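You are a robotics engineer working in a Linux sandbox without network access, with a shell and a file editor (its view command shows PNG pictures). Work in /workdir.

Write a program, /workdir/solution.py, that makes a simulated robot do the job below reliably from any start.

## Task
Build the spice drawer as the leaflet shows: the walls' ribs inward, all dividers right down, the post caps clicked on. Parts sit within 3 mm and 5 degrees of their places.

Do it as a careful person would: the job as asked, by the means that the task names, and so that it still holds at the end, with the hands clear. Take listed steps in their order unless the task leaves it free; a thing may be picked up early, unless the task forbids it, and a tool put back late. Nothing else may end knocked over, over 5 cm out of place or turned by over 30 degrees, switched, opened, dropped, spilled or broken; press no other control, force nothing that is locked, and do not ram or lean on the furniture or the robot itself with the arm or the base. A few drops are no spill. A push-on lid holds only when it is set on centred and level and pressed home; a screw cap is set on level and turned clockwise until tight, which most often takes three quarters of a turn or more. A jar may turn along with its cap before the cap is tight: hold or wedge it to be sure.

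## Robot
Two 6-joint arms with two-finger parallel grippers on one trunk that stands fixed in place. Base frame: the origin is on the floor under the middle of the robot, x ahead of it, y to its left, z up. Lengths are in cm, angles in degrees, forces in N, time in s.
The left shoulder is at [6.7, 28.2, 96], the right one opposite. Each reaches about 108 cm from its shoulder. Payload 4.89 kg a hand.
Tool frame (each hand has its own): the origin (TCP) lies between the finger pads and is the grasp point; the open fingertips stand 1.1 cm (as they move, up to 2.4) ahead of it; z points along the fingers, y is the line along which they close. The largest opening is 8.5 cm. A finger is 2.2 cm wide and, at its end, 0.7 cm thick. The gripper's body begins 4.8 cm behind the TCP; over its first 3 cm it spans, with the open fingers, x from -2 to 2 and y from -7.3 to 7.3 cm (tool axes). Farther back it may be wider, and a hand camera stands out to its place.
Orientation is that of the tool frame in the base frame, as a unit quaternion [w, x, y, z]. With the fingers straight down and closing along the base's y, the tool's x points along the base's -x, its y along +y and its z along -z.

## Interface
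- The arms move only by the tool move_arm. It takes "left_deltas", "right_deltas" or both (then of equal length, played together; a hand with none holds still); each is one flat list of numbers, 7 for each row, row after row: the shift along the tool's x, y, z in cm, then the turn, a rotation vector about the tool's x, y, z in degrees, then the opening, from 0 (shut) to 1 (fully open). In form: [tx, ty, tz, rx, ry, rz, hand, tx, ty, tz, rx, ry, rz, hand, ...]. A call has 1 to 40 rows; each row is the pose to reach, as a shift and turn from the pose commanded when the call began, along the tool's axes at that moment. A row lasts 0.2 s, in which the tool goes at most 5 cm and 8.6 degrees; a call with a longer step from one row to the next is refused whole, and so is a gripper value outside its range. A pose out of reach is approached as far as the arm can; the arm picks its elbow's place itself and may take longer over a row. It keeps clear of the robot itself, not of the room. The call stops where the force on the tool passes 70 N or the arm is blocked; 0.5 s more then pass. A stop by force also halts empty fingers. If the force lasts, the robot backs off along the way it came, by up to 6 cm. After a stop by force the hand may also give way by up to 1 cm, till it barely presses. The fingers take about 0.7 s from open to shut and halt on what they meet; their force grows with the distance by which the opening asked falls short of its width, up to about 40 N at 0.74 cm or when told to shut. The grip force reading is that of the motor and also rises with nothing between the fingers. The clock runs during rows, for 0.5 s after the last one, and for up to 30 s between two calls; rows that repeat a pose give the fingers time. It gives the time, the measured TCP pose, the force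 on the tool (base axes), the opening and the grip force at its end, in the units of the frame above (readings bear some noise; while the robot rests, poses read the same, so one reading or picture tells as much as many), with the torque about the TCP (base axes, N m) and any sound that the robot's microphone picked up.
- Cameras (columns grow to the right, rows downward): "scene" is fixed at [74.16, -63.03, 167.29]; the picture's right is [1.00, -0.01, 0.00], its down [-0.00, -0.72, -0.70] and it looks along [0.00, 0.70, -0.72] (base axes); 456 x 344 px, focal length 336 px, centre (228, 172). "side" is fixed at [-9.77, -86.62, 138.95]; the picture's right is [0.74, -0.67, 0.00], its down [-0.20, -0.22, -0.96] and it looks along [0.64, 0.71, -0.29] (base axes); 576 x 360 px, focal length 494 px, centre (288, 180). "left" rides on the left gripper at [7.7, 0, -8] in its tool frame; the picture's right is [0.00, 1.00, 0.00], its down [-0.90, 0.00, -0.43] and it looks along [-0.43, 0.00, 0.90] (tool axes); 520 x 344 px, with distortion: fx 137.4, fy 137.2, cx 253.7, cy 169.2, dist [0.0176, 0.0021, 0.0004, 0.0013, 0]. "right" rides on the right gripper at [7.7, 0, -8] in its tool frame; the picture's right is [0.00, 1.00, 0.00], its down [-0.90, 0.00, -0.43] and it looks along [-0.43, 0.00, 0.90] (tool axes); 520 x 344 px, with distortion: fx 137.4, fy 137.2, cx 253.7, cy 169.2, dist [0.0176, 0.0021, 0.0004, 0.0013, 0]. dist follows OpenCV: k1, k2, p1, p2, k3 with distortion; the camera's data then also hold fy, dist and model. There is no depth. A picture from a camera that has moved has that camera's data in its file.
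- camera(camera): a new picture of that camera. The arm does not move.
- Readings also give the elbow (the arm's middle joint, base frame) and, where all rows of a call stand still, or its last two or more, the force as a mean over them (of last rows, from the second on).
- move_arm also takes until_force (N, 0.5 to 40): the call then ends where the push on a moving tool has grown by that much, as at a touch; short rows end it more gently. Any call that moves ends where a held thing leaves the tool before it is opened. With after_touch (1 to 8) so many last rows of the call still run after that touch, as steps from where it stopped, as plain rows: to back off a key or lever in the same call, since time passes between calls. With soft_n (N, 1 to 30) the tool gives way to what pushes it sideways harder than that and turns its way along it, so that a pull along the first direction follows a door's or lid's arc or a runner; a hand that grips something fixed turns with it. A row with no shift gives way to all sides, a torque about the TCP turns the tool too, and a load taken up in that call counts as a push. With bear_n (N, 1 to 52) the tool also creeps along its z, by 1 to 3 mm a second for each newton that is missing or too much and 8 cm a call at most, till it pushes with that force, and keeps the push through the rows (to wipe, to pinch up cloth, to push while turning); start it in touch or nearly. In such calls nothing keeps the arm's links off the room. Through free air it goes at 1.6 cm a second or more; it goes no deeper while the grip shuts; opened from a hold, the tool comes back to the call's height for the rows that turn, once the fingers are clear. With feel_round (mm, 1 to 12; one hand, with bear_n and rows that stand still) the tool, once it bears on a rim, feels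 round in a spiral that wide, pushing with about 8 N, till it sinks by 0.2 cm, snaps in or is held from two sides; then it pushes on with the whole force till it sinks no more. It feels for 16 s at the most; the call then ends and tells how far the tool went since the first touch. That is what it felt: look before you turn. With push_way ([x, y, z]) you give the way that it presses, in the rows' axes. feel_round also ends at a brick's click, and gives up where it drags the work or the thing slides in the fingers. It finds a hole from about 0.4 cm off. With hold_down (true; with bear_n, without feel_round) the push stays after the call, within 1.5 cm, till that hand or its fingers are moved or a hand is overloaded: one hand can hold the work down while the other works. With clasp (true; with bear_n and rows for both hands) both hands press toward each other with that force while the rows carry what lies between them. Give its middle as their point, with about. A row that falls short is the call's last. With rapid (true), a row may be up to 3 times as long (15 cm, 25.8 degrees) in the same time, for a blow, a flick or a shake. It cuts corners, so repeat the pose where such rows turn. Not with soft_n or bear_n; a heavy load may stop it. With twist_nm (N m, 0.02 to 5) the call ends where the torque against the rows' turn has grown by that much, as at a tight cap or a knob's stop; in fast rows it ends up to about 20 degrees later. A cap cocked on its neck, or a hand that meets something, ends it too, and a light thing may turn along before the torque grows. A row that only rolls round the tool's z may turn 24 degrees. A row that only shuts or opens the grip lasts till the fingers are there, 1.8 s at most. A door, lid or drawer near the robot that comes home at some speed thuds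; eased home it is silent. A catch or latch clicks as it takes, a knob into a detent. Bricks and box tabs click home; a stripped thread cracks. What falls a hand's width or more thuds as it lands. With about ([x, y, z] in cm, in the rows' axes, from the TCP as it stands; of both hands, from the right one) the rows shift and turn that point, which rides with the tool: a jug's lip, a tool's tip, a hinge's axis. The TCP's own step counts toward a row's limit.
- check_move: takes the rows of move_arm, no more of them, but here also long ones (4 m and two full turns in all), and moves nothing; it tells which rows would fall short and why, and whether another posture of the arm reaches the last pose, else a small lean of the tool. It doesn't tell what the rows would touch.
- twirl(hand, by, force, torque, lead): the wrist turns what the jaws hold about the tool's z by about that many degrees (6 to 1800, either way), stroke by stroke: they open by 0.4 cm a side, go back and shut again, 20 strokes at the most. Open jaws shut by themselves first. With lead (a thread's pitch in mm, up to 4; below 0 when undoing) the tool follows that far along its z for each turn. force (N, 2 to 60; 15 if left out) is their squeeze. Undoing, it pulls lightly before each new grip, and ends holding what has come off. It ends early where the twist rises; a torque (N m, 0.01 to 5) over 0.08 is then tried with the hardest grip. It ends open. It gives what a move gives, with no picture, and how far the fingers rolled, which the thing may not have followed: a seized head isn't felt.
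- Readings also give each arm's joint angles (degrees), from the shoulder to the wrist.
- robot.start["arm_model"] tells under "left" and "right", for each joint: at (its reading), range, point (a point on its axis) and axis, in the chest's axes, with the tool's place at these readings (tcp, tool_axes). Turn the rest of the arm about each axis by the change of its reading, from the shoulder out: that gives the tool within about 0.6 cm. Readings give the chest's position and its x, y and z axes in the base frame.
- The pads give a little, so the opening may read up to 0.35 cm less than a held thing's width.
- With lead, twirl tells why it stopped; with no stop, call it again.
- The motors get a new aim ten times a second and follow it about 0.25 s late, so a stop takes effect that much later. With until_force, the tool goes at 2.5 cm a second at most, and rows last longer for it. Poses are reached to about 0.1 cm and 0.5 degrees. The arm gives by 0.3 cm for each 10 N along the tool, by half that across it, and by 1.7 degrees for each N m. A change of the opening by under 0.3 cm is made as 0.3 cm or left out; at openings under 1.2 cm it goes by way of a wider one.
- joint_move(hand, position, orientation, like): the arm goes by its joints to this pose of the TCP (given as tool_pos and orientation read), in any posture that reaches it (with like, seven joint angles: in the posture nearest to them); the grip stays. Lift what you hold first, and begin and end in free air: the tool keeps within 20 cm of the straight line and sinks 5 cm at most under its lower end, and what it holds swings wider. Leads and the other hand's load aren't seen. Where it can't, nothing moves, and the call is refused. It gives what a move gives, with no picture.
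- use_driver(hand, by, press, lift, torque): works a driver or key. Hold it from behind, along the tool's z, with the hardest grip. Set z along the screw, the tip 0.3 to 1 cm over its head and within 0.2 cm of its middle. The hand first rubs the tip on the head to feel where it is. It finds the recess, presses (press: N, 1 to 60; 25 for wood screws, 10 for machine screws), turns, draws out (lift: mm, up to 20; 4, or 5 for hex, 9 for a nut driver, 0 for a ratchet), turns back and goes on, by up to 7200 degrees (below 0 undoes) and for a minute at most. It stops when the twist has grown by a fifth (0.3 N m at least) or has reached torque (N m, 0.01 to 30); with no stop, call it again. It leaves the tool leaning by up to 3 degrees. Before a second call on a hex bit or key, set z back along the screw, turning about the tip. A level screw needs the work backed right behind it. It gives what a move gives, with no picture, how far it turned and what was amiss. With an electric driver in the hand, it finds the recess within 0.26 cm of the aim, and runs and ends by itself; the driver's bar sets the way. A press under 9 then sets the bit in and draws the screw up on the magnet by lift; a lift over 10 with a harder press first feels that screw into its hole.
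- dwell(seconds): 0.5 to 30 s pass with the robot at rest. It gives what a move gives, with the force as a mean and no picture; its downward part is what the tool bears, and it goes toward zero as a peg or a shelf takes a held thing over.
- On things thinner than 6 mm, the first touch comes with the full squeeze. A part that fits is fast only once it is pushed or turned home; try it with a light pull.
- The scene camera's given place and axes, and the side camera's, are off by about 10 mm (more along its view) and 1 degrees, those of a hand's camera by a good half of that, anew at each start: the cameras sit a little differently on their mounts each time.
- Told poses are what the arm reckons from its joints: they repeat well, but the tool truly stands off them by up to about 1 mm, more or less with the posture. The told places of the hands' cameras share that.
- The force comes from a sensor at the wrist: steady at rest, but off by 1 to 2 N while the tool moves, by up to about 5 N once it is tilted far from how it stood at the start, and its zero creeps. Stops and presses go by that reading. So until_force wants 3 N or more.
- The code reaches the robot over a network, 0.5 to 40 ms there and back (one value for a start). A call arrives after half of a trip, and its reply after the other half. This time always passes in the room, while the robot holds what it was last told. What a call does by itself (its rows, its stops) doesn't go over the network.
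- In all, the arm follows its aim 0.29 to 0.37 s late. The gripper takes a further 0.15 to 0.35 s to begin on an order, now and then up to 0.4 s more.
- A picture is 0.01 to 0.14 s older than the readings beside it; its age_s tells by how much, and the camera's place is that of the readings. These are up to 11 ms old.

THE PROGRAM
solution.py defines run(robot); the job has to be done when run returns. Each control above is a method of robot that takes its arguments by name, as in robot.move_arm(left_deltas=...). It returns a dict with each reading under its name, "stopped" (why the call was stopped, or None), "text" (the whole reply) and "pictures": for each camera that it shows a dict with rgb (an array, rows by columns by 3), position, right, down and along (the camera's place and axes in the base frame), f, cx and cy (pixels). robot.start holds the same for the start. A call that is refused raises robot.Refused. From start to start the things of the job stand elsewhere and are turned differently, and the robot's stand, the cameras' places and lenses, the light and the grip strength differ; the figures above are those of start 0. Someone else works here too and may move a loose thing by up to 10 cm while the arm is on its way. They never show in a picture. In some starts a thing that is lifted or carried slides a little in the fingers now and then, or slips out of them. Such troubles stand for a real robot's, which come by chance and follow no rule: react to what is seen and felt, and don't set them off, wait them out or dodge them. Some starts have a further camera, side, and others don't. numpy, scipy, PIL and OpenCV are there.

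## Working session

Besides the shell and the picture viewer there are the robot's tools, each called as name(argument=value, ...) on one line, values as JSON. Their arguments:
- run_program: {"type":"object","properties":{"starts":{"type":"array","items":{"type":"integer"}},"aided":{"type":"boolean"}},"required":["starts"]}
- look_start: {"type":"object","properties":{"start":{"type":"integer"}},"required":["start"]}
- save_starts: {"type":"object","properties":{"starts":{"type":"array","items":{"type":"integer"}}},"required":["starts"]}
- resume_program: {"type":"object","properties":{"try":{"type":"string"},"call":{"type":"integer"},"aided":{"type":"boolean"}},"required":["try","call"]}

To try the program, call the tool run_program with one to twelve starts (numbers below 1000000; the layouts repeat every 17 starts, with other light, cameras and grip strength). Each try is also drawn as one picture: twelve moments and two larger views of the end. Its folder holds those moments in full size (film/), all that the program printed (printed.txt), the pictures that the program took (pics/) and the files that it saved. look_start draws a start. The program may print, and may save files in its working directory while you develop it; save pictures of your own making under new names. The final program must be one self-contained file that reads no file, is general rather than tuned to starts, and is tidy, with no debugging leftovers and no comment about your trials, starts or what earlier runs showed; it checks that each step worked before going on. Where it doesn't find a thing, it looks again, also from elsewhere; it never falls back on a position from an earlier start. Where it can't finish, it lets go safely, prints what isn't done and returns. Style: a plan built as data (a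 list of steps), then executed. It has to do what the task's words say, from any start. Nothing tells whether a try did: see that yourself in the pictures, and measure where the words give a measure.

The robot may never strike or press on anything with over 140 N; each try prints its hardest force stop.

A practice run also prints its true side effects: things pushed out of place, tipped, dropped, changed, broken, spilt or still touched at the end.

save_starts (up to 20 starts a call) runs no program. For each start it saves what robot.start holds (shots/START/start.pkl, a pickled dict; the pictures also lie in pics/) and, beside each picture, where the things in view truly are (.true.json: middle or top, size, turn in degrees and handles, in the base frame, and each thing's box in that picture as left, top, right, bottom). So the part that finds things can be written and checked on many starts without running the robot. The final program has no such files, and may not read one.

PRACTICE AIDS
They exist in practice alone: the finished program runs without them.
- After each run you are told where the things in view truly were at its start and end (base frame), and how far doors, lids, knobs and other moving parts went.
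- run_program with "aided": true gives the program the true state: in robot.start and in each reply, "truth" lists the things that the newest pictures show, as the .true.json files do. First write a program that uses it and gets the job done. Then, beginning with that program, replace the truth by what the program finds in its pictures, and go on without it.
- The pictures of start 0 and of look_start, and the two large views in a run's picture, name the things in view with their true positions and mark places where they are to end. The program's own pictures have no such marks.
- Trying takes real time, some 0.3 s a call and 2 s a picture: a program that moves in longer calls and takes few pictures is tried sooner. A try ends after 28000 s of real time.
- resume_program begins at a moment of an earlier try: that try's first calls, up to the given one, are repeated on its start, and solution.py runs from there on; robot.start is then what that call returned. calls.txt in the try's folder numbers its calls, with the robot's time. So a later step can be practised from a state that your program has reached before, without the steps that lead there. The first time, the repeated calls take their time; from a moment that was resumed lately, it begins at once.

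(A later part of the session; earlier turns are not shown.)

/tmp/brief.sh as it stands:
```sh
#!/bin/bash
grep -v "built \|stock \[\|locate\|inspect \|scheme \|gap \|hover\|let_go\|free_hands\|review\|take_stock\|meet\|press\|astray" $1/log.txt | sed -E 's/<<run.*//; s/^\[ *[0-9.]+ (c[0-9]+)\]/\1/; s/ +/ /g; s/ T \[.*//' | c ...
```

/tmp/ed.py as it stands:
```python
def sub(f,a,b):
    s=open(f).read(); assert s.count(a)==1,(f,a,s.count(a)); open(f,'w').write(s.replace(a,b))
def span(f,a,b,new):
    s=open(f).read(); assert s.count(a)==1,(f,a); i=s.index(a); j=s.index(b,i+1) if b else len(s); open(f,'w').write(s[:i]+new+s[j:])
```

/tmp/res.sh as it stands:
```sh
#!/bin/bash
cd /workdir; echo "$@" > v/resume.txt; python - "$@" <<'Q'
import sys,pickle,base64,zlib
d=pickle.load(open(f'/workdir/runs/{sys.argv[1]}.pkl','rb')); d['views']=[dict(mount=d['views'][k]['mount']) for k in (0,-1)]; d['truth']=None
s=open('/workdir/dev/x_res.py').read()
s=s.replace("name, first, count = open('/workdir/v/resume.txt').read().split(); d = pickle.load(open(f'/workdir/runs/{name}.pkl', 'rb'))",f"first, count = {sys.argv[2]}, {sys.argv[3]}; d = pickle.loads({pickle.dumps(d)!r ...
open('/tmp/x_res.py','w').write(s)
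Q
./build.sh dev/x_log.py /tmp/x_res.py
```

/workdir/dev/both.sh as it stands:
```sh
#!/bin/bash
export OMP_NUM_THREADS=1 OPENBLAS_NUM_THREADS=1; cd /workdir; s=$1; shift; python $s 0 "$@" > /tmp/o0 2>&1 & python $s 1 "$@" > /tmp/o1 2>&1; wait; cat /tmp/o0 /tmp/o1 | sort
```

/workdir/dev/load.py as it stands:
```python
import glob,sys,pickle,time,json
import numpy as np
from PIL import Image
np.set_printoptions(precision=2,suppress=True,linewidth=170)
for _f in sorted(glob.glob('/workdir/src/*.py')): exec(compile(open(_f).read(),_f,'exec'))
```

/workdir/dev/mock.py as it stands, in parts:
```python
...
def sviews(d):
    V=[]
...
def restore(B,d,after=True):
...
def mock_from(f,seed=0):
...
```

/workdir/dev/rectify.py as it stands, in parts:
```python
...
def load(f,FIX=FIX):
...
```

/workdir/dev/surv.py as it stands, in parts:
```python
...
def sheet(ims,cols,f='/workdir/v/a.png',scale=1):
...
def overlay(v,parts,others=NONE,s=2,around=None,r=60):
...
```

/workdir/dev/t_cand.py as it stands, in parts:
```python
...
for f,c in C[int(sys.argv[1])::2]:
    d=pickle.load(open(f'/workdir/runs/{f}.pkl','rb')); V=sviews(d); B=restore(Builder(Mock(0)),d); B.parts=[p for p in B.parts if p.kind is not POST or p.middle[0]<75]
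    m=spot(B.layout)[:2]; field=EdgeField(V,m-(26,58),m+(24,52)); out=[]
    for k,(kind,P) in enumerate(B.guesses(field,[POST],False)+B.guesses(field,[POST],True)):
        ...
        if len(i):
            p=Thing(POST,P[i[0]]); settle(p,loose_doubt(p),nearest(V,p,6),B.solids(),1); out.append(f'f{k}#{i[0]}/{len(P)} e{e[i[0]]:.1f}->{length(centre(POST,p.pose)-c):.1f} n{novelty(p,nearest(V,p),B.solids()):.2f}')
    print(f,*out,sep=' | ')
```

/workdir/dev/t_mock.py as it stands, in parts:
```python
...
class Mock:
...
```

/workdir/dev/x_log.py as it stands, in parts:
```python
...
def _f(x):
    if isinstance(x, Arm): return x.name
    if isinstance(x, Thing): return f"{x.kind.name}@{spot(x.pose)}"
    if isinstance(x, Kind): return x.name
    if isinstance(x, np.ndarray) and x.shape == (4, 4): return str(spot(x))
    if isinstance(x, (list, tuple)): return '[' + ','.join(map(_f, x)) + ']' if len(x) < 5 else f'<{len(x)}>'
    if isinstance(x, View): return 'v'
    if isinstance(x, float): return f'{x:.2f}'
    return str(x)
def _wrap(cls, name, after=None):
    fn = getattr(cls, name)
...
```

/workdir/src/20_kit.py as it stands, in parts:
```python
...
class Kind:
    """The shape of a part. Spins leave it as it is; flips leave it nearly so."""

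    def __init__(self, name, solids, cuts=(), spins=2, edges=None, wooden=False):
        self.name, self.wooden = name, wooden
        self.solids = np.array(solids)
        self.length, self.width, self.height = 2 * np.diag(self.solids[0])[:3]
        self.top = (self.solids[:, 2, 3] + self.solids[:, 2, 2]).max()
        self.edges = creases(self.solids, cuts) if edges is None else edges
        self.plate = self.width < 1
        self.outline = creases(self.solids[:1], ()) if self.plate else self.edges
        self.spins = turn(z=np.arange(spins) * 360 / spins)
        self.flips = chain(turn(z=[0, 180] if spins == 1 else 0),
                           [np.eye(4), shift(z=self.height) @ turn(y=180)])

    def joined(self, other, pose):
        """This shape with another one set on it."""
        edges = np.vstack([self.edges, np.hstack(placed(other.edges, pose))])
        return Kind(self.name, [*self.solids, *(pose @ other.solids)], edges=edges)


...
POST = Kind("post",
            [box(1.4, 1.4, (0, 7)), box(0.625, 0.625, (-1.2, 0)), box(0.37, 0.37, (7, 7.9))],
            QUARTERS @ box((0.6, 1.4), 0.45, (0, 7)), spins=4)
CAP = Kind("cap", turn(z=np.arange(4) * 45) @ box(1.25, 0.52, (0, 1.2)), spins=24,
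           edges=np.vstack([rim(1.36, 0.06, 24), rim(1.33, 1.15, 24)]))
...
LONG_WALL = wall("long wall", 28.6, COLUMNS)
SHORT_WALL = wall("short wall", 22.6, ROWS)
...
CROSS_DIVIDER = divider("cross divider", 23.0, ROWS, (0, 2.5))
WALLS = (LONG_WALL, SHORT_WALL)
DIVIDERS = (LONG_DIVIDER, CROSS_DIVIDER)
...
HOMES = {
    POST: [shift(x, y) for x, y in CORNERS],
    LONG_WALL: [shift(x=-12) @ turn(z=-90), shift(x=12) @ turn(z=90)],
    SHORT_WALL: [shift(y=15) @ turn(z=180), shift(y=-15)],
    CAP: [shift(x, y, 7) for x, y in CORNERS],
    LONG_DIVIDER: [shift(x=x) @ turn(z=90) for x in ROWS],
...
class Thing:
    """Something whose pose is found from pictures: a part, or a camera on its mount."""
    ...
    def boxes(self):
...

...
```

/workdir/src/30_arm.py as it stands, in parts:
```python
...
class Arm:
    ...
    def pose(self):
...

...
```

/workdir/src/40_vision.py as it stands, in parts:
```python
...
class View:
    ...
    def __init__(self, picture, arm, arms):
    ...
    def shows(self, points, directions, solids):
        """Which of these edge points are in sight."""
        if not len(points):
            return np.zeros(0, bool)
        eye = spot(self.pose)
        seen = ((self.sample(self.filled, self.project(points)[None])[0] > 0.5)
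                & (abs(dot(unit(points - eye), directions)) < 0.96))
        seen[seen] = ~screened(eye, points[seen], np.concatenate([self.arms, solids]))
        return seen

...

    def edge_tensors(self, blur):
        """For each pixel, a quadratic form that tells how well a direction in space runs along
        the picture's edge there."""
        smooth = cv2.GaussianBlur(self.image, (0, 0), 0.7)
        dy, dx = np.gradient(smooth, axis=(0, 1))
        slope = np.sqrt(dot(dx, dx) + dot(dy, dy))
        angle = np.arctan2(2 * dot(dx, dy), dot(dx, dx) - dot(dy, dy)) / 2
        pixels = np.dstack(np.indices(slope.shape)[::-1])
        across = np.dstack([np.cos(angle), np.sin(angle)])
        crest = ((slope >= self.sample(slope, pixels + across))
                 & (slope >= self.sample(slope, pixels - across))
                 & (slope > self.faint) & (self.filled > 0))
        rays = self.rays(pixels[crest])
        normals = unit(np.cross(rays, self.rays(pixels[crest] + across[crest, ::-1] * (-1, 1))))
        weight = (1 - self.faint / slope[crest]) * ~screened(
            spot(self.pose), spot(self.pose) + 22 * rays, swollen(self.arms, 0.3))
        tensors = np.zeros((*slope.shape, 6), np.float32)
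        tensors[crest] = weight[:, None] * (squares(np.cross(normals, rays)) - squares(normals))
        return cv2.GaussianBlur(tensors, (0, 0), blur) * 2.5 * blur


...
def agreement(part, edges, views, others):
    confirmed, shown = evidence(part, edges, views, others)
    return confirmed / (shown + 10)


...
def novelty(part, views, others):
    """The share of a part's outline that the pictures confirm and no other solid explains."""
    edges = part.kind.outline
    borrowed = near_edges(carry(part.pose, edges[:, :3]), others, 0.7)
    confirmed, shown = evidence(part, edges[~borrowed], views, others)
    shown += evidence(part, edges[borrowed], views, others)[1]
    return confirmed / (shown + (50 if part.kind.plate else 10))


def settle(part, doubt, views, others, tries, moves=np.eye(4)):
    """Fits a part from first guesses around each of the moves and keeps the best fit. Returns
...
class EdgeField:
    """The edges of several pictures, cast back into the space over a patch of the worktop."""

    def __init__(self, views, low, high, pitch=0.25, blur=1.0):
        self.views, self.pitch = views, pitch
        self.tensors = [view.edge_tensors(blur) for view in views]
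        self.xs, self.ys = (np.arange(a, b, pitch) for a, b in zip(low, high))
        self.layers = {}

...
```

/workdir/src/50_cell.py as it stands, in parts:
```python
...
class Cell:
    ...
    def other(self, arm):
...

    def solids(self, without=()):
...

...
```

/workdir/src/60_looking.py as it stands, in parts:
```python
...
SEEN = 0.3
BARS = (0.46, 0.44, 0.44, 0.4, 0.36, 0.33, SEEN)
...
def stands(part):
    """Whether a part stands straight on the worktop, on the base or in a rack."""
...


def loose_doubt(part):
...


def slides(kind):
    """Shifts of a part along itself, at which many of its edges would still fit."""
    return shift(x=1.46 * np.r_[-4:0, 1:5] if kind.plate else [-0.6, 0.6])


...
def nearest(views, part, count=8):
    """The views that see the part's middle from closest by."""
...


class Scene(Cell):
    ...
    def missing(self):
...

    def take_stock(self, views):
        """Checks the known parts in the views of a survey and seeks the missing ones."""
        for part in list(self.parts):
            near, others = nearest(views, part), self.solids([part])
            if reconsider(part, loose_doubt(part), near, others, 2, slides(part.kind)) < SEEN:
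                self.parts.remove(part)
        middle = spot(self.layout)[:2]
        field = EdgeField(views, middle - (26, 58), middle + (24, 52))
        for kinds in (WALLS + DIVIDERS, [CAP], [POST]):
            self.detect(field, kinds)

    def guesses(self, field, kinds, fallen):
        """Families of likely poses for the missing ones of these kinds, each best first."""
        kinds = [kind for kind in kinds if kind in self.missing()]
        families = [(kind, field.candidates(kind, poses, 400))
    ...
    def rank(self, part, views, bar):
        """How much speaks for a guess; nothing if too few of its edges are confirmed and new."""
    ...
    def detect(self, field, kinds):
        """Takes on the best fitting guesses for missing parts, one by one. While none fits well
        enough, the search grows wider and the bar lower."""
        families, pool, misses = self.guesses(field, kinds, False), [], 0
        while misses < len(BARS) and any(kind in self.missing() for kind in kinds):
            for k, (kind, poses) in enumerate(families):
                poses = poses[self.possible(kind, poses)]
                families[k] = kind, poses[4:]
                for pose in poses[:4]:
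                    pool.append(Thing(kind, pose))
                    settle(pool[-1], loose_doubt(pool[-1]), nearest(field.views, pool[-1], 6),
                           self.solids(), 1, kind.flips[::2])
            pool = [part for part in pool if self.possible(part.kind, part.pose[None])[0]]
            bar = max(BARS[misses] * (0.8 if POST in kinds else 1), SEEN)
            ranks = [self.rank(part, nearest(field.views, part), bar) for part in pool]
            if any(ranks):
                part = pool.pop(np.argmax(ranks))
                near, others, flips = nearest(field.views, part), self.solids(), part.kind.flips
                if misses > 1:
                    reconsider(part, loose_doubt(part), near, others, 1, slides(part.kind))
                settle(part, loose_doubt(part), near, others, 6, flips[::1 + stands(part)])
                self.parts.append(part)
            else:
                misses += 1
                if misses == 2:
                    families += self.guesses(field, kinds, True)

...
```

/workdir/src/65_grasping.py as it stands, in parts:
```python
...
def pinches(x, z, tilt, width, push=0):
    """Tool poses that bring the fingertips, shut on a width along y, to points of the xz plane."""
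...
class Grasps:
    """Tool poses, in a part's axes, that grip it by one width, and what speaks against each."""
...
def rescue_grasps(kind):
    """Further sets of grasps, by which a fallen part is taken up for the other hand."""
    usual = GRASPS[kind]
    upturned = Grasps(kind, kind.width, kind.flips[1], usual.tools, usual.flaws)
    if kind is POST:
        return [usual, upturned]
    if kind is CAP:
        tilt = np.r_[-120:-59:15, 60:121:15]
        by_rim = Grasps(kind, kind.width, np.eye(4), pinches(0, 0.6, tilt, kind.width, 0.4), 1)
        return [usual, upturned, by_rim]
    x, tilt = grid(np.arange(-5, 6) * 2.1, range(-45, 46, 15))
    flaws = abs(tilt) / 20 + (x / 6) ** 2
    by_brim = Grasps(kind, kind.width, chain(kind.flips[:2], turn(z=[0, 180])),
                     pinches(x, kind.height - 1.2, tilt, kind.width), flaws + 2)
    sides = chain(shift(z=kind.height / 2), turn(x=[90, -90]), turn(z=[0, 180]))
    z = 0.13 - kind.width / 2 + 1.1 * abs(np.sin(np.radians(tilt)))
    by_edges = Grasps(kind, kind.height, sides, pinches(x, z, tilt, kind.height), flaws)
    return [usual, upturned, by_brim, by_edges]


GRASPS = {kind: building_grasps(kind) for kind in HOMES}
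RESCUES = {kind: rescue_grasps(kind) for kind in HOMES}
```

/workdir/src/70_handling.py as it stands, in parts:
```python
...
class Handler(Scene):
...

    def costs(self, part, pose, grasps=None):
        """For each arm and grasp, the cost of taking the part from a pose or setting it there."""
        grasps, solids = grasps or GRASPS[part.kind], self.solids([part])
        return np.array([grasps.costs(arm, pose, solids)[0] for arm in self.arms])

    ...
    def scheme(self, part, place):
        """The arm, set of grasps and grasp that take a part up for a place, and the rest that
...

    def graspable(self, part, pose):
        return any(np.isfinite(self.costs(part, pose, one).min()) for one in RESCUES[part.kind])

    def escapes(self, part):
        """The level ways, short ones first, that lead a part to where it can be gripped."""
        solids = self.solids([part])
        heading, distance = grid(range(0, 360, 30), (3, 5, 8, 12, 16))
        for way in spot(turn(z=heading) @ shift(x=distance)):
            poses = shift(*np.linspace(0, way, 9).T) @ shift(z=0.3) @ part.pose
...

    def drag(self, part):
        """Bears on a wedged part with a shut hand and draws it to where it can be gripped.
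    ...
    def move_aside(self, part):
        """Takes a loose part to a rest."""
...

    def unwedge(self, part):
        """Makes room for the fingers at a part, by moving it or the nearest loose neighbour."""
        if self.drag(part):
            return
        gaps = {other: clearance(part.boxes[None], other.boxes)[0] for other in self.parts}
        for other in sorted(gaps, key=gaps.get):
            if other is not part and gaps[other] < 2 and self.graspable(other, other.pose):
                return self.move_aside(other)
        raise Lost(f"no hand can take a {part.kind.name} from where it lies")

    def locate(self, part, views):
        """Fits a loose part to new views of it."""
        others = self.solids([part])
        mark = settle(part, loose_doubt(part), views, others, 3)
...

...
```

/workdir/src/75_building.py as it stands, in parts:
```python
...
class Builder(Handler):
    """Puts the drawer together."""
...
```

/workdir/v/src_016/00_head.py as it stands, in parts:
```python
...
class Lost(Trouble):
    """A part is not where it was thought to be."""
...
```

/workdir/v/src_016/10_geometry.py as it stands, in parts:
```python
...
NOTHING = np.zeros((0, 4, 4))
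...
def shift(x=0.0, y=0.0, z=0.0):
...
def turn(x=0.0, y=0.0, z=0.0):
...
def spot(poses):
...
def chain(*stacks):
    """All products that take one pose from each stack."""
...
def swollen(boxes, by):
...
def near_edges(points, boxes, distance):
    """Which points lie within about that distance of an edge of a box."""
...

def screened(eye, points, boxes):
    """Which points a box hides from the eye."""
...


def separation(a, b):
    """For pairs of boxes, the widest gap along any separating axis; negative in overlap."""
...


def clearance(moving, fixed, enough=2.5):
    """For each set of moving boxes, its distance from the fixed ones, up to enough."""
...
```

```bash
cd /workdir; export OMP_NUM_THREADS=1 OPENBLAS_NUM_THREADS=1; python - <<'P'
exec(open('/tmp/ed.py').read())
span('dev/t_cand.py',"            p=Thing(POST,P[i[0]])","    print(f,","""            s=f'f{k}#{i[0]} e{e[i[0]]:.1f} up{P[i[0]][2,2]:.1f},{P[i[0]][0,2]:.1f}'
            for tries,mv in((1,np.eye(4)),(1,POST.flips),(3,POST.flips),(1,chain(POST.flips,turn(z=[0,30,60])))):
                p=Thing(POST,P[i[0]]); settle(p,loose_doubt(p),nearest(V,p,6),B.solids(),tries,mv); s+=f' {novelty(p,nearest(V,p),B.solids()):.2f}'
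            out.append(s)
""")
P
dev/both.sh dev/t_cand.py
```

```text
017_start121/s0239 | f2#0 e1.0 up0.2,1.0 0.17 0.17 0.17 0.17 | f3#0 e0.1 up0.0,1.0 0.33 0.33 0.34 0.33 | f5#0 e1.2 up0.3,0.9 0.16 0.16 0.15 0.18
017_start121/s0319 | f2#0 e1.0 up0.2,1.0 0.18 0.18 0.18 0.18 | f3#0 e0.1 up0.0,1.0 0.30 0.30 0.30 0.30 | f5#0 e1.2 up0.3,0.9 0.16 0.16 0.17 0.16
017_start122/s0242 | f2#1 e0.4 up0.3,0.9 0.11 0.12 0.19 0.13 | f3#5 e0.8 up0.0,1.0 0.14 0.14 0.13 0.15 | f4#0 e1.1 up0.0,1.0 0.17 0.17 0.17 0.17
020_start122/s0092 | f0#169 e2.1 up1.0,0.0 0.12 0.12 0.15 0.12 | f2#3 e0.5 up0.3,0.9 0.07 0.08 0.16 0.13 | f4#2 e2.1 up0.0,1.0 0.13 0.13 0.13 0.13 | f5#3 e1.4 up0.3,1.0 0.15 0.12 0.12 0.12
```

```bash
cd /workdir; export OMP_NUM_THREADS=1 OPENBLAS_NUM_THREADS=1; python - <<'P'
exec(open('/tmp/ed.py').read())
f='src/10_geometry.py'
span(f,'def screened(','def separation','''def first_hits(eye, points, boxes):
    """At what share of the way from the eye to each point a box is met; 1 where none is."""
    to_cube = np.linalg.inv(boxes).astype(np.float32)
    start = (to_cube[:, :3, :3] @ eye + spot(to_cube)).astype(np.float32)[..., None]
    rate = 1 / (to_cube[:, :3, :3] @ (points - eye).T.astype(np.float32) + 1e-9)
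    enter, leave = (-start * rate - abs(rate)).max(1), (-start * rate + abs(rate)).min(1)
    return np.where((enter < leave) & (enter > 0), enter, 1).min(0, initial=1)


def screened(eye, points, boxes):
    """Which points a box hides from the eye."""
    return first_hits(eye, points, swollen(boxes, -0.04)) < 1


''')
f='src/40_vision.py'
sub(f,'''    def edge_tensors(self, blur):
        """For each pixel, a quadratic form that tells how well a direction in space runs along
        the picture's edge there."""''','''    def edge_tensors(self, blur, known):
        """For each pixel, a quadratic form that tells how well a direction in space runs along
        the picture's edge there. The edges of the arms and of known solids are left out."""''')
sub(f,'''        weight = (1 - self.faint / slope[crest]) * ~screened(
            spot(self.pose), spot(self.pose) + 22 * rays, swollen(self.arms, 0.3))
''','''        eye = spot(self.pose)
        hits = eye + 99 * rays * first_hits(eye, eye + 99 * rays, swollen(known, 0.15))[:, None]
        weight = ((1 - self.faint / slope[crest]) * ~near_edges(hits, known, 0.2)
                  * ~screened(eye, eye + 22 * rays, swollen(self.arms, 0.3)))
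''')
sub(f,'''    def __init__(self, views, low, high, pitch=0.25, blur=1.0):
        self.views, self.pitch = views, pitch
        self.tensors = [view.edge_tensors(blur) for view in views]''','''    def __init__(self, views, low, high, pitch=0.25, blur=1.0, known=NOTHING):
        self.views, self.pitch = views, pitch
        self.tensors = [view.edge_tensors(blur, known) for view in views]''')
f='src/60_looking.py'
sub(f,'''        field = EdgeField(views, middle - (26, 58), middle + (24, 52))
        for kinds in (WALLS + DIVIDERS, [CAP], [POST]):
            self.detect(field, kinds)
''','''        for kinds in (WALLS + DIVIDERS, [CAP], [POST]):
            if set(kinds) & set(self.missing()):
                known = self.solids()[len(self.fixed):]
                self.detect(EdgeField(views, middle - (26, 58), middle + (24, 52), known=known),
                            kinds)
''')
sub('dev/t_cand.py','m+(24,52));','m+(24,52),known=B.solids()[len(B.fixed):]);')
P
time dev/both.sh dev/t_cand.py
```

```text
017_start121/s0239 | f2#0 e0.6 up0.2,1.0 0.33 0.33 0.34 0.33 | f3#0 e0.1 up0.0,1.0 0.33 0.33 0.34 0.33 | f5#0 e1.2 up0.3,0.9 0.16 0.16 0.15 0.18
017_start121/s0319 | f2#0 e1.0 up0.2,1.0 0.18 0.18 0.18 0.18 | f3#1 e0.1 up0.0,1.0 0.30 0.30 0.30 0.30 | f5#0 e1.2 up0.3,0.9 0.16 0.16 0.17 0.16
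017_start122/s0242 | f2#7 e0.6 up0.3,-0.9 0.21 0.39 0.39 0.39 | f4#19 e1.5 up0.0,1.0 0.13 0.13 0.13 0.13 | f5#6 e1.5 up0.3,-1.0 0.19 0.19 0.19 0.19
020_start122/s0092 | f4#53 e1.6 up0.0,1.0 0.13 0.13 0.13 0.13
real	1m2.290s
user	1m57.115s
sys	0m1.763s
```

```bash
cd /workdir; export OMP_NUM_THREADS=1 OPENBLAS_NUM_THREADS=1; python - <<'P'
exec(open('/tmp/ed.py').read())
f='src/20_kit.py'
sub(f,'''    """The shape of a part. Spins leave it as it is; flips leave it nearly so."""

    def __init__(self, name, solids, cuts=(), spins=2, edges=None, wooden=False):
        self.name, self.wooden = name, wooden
''','''    """The shape of a part. Spins leave it as it is; flips leave it nearly so. Contrast tells how
    well its edges show in pictures."""

    def __init__(self, name, solids, cuts=(), spins=2, edges=None, wooden=False, contrast=1):
        self.name, self.wooden, self.contrast = name, wooden, contrast
''')
sub(f,"0.45, (0, 7)), spins=4)","0.45, (0, 7)), spins=4, contrast=0.8)")
f='src/40_vision.py'
sub(f,"    return confirmed / (shown + 10)\n","    return confirmed / (shown + 10) / part.kind.contrast\n")
sub(f,"(50 if part.kind.plate else 10))","(50 if part.kind.plate else 10)) / part.kind.contrast")
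f='src/60_looking.py'
sub(f,'''            bar = max(BARS[misses] * (0.8 if POST in kinds else 1), SEEN)
            ranks = [self.rank(part, nearest(field.views, part), bar) for part in pool]
''','''            ranks = [self.rank(part, nearest(field.views, part), BARS[misses]) for part in pool]
''')
sub(f,'''                    pool.append(Thing(kind, pose))
                    settle(pool[-1], loose_doubt(pool[-1]), nearest(field.views, pool[-1], 6),
                           self.solids(), 1, kind.flips[::2])
''','''                    part = Thing(kind, pose)
                    settle(part, loose_doubt(part), nearest(field.views, part, 6), self.solids(),
                           1, flips(part))
                    pool.append(part)
''')
sub(f,"near, others, flips = nearest(field.views, part), self.solids(), part.kind.flips","near, others = nearest(field.views, part), self.solids()")
sub(f,"6, flips[::1 + stands(part)])","6, flips(part))")
sub(f,'''def slides(kind):''','''def flips(part):
    """The ways round that a part may be; one that stands is not upside down."""
    return part.kind.flips[::1 + stands(part)]


def slides(kind):''')
P
echo "CASES+=['017_start'+f for f in '122/s0242 122/s0343 122/s0427 121/s0239 121/s0319 123/s0310 118/s1102 119/s0426 120/s0403'.split()]+['020_start122/s0092','020_start122/s0050']" >> dev/cases.py
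(dev/both.sh dev/t_sv.py cases > /tmp/cases.txt 2>&1; dev/both.sh dev/t_sv.py '015_*/s004*' '016_*/s004*' '017_*/s004*' > /tmp/init.txt 2>&1  ) > /dev/null 2>&1 &
/tmp/res.sh 017_start123/s0310 3 1
```

```text
2094 solution.py
```

resume_program(try="017_start123", call=310, aided=true)

```text
start 123: the program ran to its end; ended at 811 s after 76 calls; force stops 0; side effects: none; picture: runs/021_start123/film.png
truly, at the start (base frame, cm): corner post middle [63.8, 27.5, 95.9], turned -90.0 degrees; corner post middle [70.5, -21.4, 92.9], turned -90.0 degrees; corner post middle [63.8, 34.0, 95.9], turned -90.0 degrees; corner post middle [64.4, -32.1, 95.5], turned 34.0 degrees; long wall middle [84.3, 35.6, 95.1], turned 0.0 degrees; short wall middle [84.3, -33.3, 95.1], turned 180.0 degrees; long wall middle [84.3, 39.2, 95.1], turned 0.0 degrees; short wall middle [84.3, -36.9, 95.1], turned 180.0 degrees; long divider middle [84.3, 24.5, 94.1], turned 0.0 degrees; long divider middle [84.3, 28.1, 94.1], turned 0.0 degrees; long divider middle [84.3, 31.7, 94.1], turned 0.0 degrees; cross divider middle [84.3, -18.5, 94.1], turned 0.0 degrees; cross divider middle [85.9, -22.2, 94.1], turned 0.0 degrees; cross divider middle [84.3, -25.7, 94.1], turned 0.0 degrees; cross divider middle [84.3, -29.3, 94.1], turned 0.0 degrees; post cap middle [62.7, 39.2, 91.6], turned -8.0 degrees
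truly, at the end (base frame, cm): corner post middle [89.3, 18.0, 95.9], turned -90.0 degrees; corner post middle [65.3, -12.0, 95.9], turned -92.0 degrees; corner post middle [65.3, 18.0, 95.9], turned -90.0 degrees; corner post middle [89.3, -12.0, 95.9], turned 180.0 degrees; long wall middle [65.7, 3.1, 96.1], turned -90.0 degrees; short wall middle [84.3, -33.3, 95.1], turned 180.0 degrees; long wall middle [84.3, 39.2, 95.1], turned 0.0 degrees; short wall middle [84.3, -36.9, 95.1], turned 180.0 degrees; long divider middle [62.3, -33.1, 93.5], turned -45.0 degrees; long divider middle [84.3, 28.1, 94.1], turned 0.0 degrees; long divider middle [84.3, 31.7, 94.1], turned 0.0 degrees; cross divider middle [84.3, -18.5, 94.1], turned 0.0 degrees; cross divider middle [85.9, -22.3, 94.1], turned 0.0 degrees; cross divider middle [84.3, -25.7, 94.1], turned 0.0 degrees; cross divider middle [84.3, -29.3, 94.1], turned 0.0 degrees; post cap middle [62.7, 39.2, 91.6], turned -8.0 degrees
c76 END real 509
```

```bash
cd /workdir; /tmp/brief.sh runs/021_start123 | head -40; export OMP_NUM_THREADS=1; python - <<'P'
exec(open('/workdir/dev/mock.py').read())
d=pickle.load(open('/workdir/runs/017_start123/s0310.pkl','rb')); V=sviews(d); B=restore(Builder(Mock(0)),d)
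p=[p for p in B.parts if p.kind is LONG_WALL and not stands(p)][0]; print(p.middle,p.pose[:3,:3])
sheet([overlay(v,[p],B.solids([p]),1) for v in nearest(V,p,20)[3:11:2]],2)
P
```

```text
c2 install long wall [0]
c2 -> no grasp
c6 inspected [ -5.7 4.8 2.4 -88.9 69.8 -51.7] up [ 0. -0.96 -0.29]
c6 -> no grasp
c6 drag long wall@[71.67 7.72 95.01]
c6 move_aside long divider@[84.37 24.38 91.47]
c6 -> left set 0 x-2.9 z2.1 t-16 rest None
c10 inspected [ 7. 21.5 -1.1 1.1 0. 0.1] up [-0. 0.02 1. ]
c10 -> left set 0 x-2.9 z2.1 t-16 rest None
c10 take left long divider@[84.4 24.49 91.47] 
c17 leave left [-15. -36. -1.6]
c23 measure 3 part [0.02 0.12 0.04 2.09 0.4 0.35] base [ 0.09 -0.01 0.04] q 0.53 0.55 rel [-15.04 -35.91 0.92]
c25 feel 4 left 0.23 F [0.8, 1.0, 0.9]
c27 -> no grasp
c31 inspected [ -5.8 4.8 2.4 -88.2 69.2 -52.3] up [ 0. -0.96 -0.28]
c31 -> left set 3 x-2.1 z3.5 t29 rest None
c31 take left long wall@[71.6 7.75 94.99] 
c38 hand_over left [-12. 0. 0.]
 [ -2.47 6.9 -2.7 27.47]
 [ -1.63 0. 26.63 116.82]
 [ 0. 0. 0. 1. ]]

 [[ -2.31 2.75 20.32 31.19]
 [ 0.99 6.44 -8.69 31.23]
 [ -4.89 0. -11.36 128.53]
 [ 0. 0. 0. 1. ]]

 [[ 3.25 2.61 -2.98 45.22]
 [ -1.39 6.11 1.28 18. ]
 [ 3.25 0. 3.54 119.23]
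 [ 0. 0. 0. 1. ]]

 [[ 5.42 1.89 -2.98 43.96]
 [ -2.32 4.41 1.28 11.31]
 [ 5.41 0. 3.54 120.59]
 [ 0. 0. 0. 1. ]]

 [[ -0.66 -0.19 0.33 64.38]
 [ -0.77 0.29 -0.08 7.6 ]
 [ -0.42 -0.24 -0.37 105.25]
[74.88  8.51 93.98] [[ 0.24 -0.28  0.93]
 [-0.97 -0.07  0.23]
 [-0.   -0.96 -0.29]]
```

View /workdir/v/a.png

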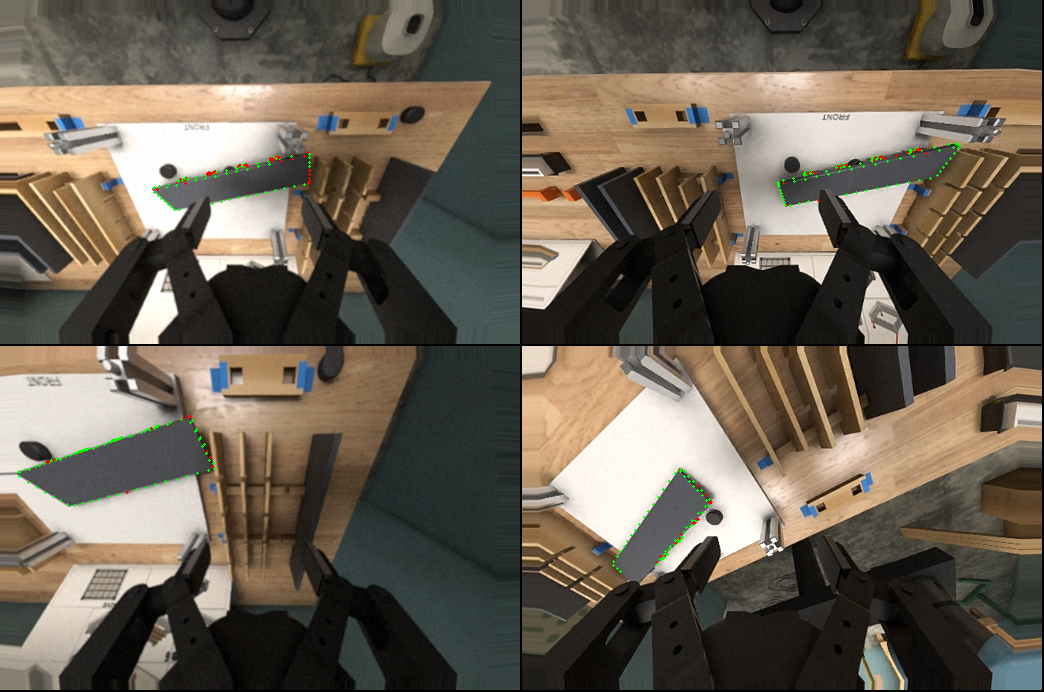

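```bash
cd /workdir; export OMP_NUM_THREADS=1 OPENBLAS_NUM_THREADS=1; python - <<'P'
exec(open('/tmp/ed.py').read())
f='src/65_grasping.py'
span(f,'    sides = chain(shift(z=kind.height / 2), turn(x=[90','    return [usual, upturned, by_brim','''    sides = chain(shift(z=kind.height / 2), turn(x=[90, -90]), turn(z=[0, 180]))
    z = 0.13 - kind.width / 2 + 1.1 * abs(np.sin(np.radians(tilt)))
    rolls = np.array([0, -14, 14])
    rolled = turn(x=rolls) @ shift(z=-0.9 * kind.height / 2 * abs(np.sin(np.radians(rolls))))
    by_edges = Grasps(kind, kind.height, sides, chain(rolled, pinches(x, z, tilt, kind.height)),
                      np.add.outer(abs(rolls) / 4, flaws).ravel())
''')
f='src/70_handling.py'
sub(f,'''    def costs(self, part, pose, grasps=None):''','''    def costs(self, part, pose, grasps=None, without=()):''')
sub(f,"grasps or GRASPS[part.kind], self.solids([part])","grasps or GRASPS[part.kind], self.solids([part, *without])")
span(f,'    def graspable(','    def escapes(','''    def graspable(self, part, pose, without=()):
        return any(np.isfinite(self.costs(part, pose, grasps, without).min())
                   for grasps in RESCUES[part.kind])

''')
span(f,'    def unwedge(','    def locate(','''    def unwedge(self, part):
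        """Makes room for the fingers at a part, by moving it or a loose neighbour."""
        if self.drag(part):
            return
        gaps = {other: clearance(part.boxes[None], other.boxes)[0] for other in self.parts}
        near = [other for other in sorted(gaps, key=gaps.get) if other is not part
                and gaps[other] < 2.4 and self.graspable(other, other.pose)]
        for hindering in [[other] for other in near] + [near]:
            if hindering and self.graspable(part, part.pose, hindering):
                return self.move_aside(hindering[0])
        raise Lost(f"no hand can take a {part.kind.name} from where it lies")

''')
sub('dev/x_log.py',"    if isinstance(x, View): return 'v'\n","    if isinstance(x, View): return 'v'\n    if isinstance(x, Grasps): return 'G'\n    if isinstance(x, np.ndarray) and x.ndim > 1: return 'A'\n")
P
cat > dev/t_tmp.py <<'P'
exec(open('/workdir/dev/mock.py').read())
for f,k,h in (('017_start123/s0310',LONG_WALL,0),('017_start119/s0426',LONG_WALL,1),('017_start120/s0403',SHORT_WALL,0),('017_start118/s1102',CROSS_DIVIDER,3)):
    B,d=mock_from(f'/workdir/runs/{f}.pkl'); p=[p for p in B.parts if p.kind is k and not stands(p)][0]; t=time.time()
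    s=B.scheme(p,HOMES[k][h]); t1=time.time(); e=next(B.escapes(p),None) if not s[1] else ''
    print(f,s[0].name,s[1] and (RESCUES[k].index(s[1]),s[2],s[1].flaws[s[2]]),e,round(t1-t,1),round(time.time()-t1,1))
P
python dev/t_tmp.py; cat /tmp/cases.txt
```

```text
017_start123/s0310 left (3, np.int64(192), np.float64(3.5))  0.4 0.0
017_start119/s0426 left None [1.5 2.6 0. ] 0.2 0.3
017_start120/s0403 right None [-3.  0.  0.] 0.1 0.1
017_start118/s1102 right (3, np.int64(195), np.float64(4.6025))  0.2 0.0
014_start0/s0303 34 missing [] long wall:0.2/q0.66,0.61/up0.03
014_start0/s0363 49 missing [] long wall:0.2/q0.55,0.40/up0.00 cap:-0.0/q0.64,0.64/up1.00 cap:-0.0/q0.60,0.47/up1.00
014_start0/s0501 27 missing [] short wall:0.2/q0.54,0.46/up0.00 cap:-0.6/q0.67,0.62/up0.80
014_start0/s0543 34 missing [] short wall:0.2/q0.56,0.49/up0.01
014_start1/s0359 32 missing [] long wall:0.0/q0.56,0.43/up0.87
014_start1/s0399 26 missing [] long wall:68.2/q0.34,0.14/up0.01 long wall:0.1/q0.56,0.48/up0.87
014_start11/s0426 28 missing [] short wall:0.1/q0.62,0.51/up0.90
014_start11/s0464 22 missing [] short wall:0.1/q0.61,0.50/up0.90
014_start12/s0530 32 missing [] short wall:0.1/q0.56,0.41/up0.01
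014_start12/s0568 33 missing ['short wall']
014_start13/s0343 39 missing [] long wall:0.2/q0.64,0.57/up0.02 cap:0.1/q0.64,0.52/up1.00
014_start13/s0440 37 missing ['long wall']
014_start2/s0379 34 missing [] long wall:0.1/q0.57,0.51/up1.00
014_start2/s0469 31 missing [] short wall:0.1/q0.58,0.44/up-0.62
014_start2/s0665 7 missing [] short wall:20.6/q0.38,0.03/up0.17
014_start2/s0742 28 missing [] short wall:0.0/q0.54,0.46/up-0.01
014_start4/s0317 35 missing [] long wall:66.3/q0.42,0.35/up0.98
014_start7/s0847 34 missing [] short wall:0.0/q0.56,0.51/up-0.16
014_start9/s0384 35 missing [] long wall:0.1/q0.64,0.50/up0.64 cap:-0.0/q0.68,0.68/up1.00
014_start9/s0432 42 missing [] long wall:0.1/q0.65,0.53/up0.63
015_start103/s0383 12 missing [] long wall:0.2/q0.51,0.46/up1.00
015_start108/s0761 18 missing [] long divider:0.1/q0.63,0.44/up0.01
015_start110/s0372 11 missing [] short wall:0.1/q0.67,0.61/up1.00
017_start118/s1102 22 missing []
017_start119/s0426 23 missing [] long wall:0.1/q0.58,0.49/up-0.00
017_start120/s0403 29 missing [] short wall:0.1/q0.67,0.55/up0.01
017_start121/s0239 45 missing [] post:0.1/q0.43,0.42/up-0.01
017_start121/s0319 47 missing [] post:0.2/q0.39,0.38/up0.00
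017_start122/s0242 71 missing [] post:13.0/q0.55,0.46/up-0.01
017_start122/s0343 62 missing [] post:8.8/q0.36,0.36/up-0.88
017_start122/s0427 28 missing [] post:23.7/q0.49,0.45/up-0.88
017_start123/s0310 38 missing [] long wall:0.2/q0.60,0.55/up-0.29 cap:-1.3/q0.38,0.38/up-0.50
020_start122/s0050 51 missing [] post:23.5/q0.45,0.42/up-0.89
020_start122/s0092 47 missing [] post:10.8/q0.39,0.35/up-0.90
```

```bash
cd /workdir; cat /tmp/init.txt | head -50; ls; wc -l src/*; ps aux | grep python | head
```

```text
__pycache__
build.sh
dev
mont.py
pics
runs
shots
solution.py
src
start0
up.py
v
   28 src/00_head.py
  143 src/10_geometry.py
  126 src/20_kit.py
  184 src/30_arm.py
  338 src/40_vision.py
  125 src/50_cell.py
  310 src/60_looking.py
   95 src/65_grasping.py
  314 src/70_handling.py
  256 src/75_building.py
   30 src/80_plan.py
 1949 total
agent     7223  0.0  0.0   4320  2672 ?        S    05:16   0:00 grep python
```

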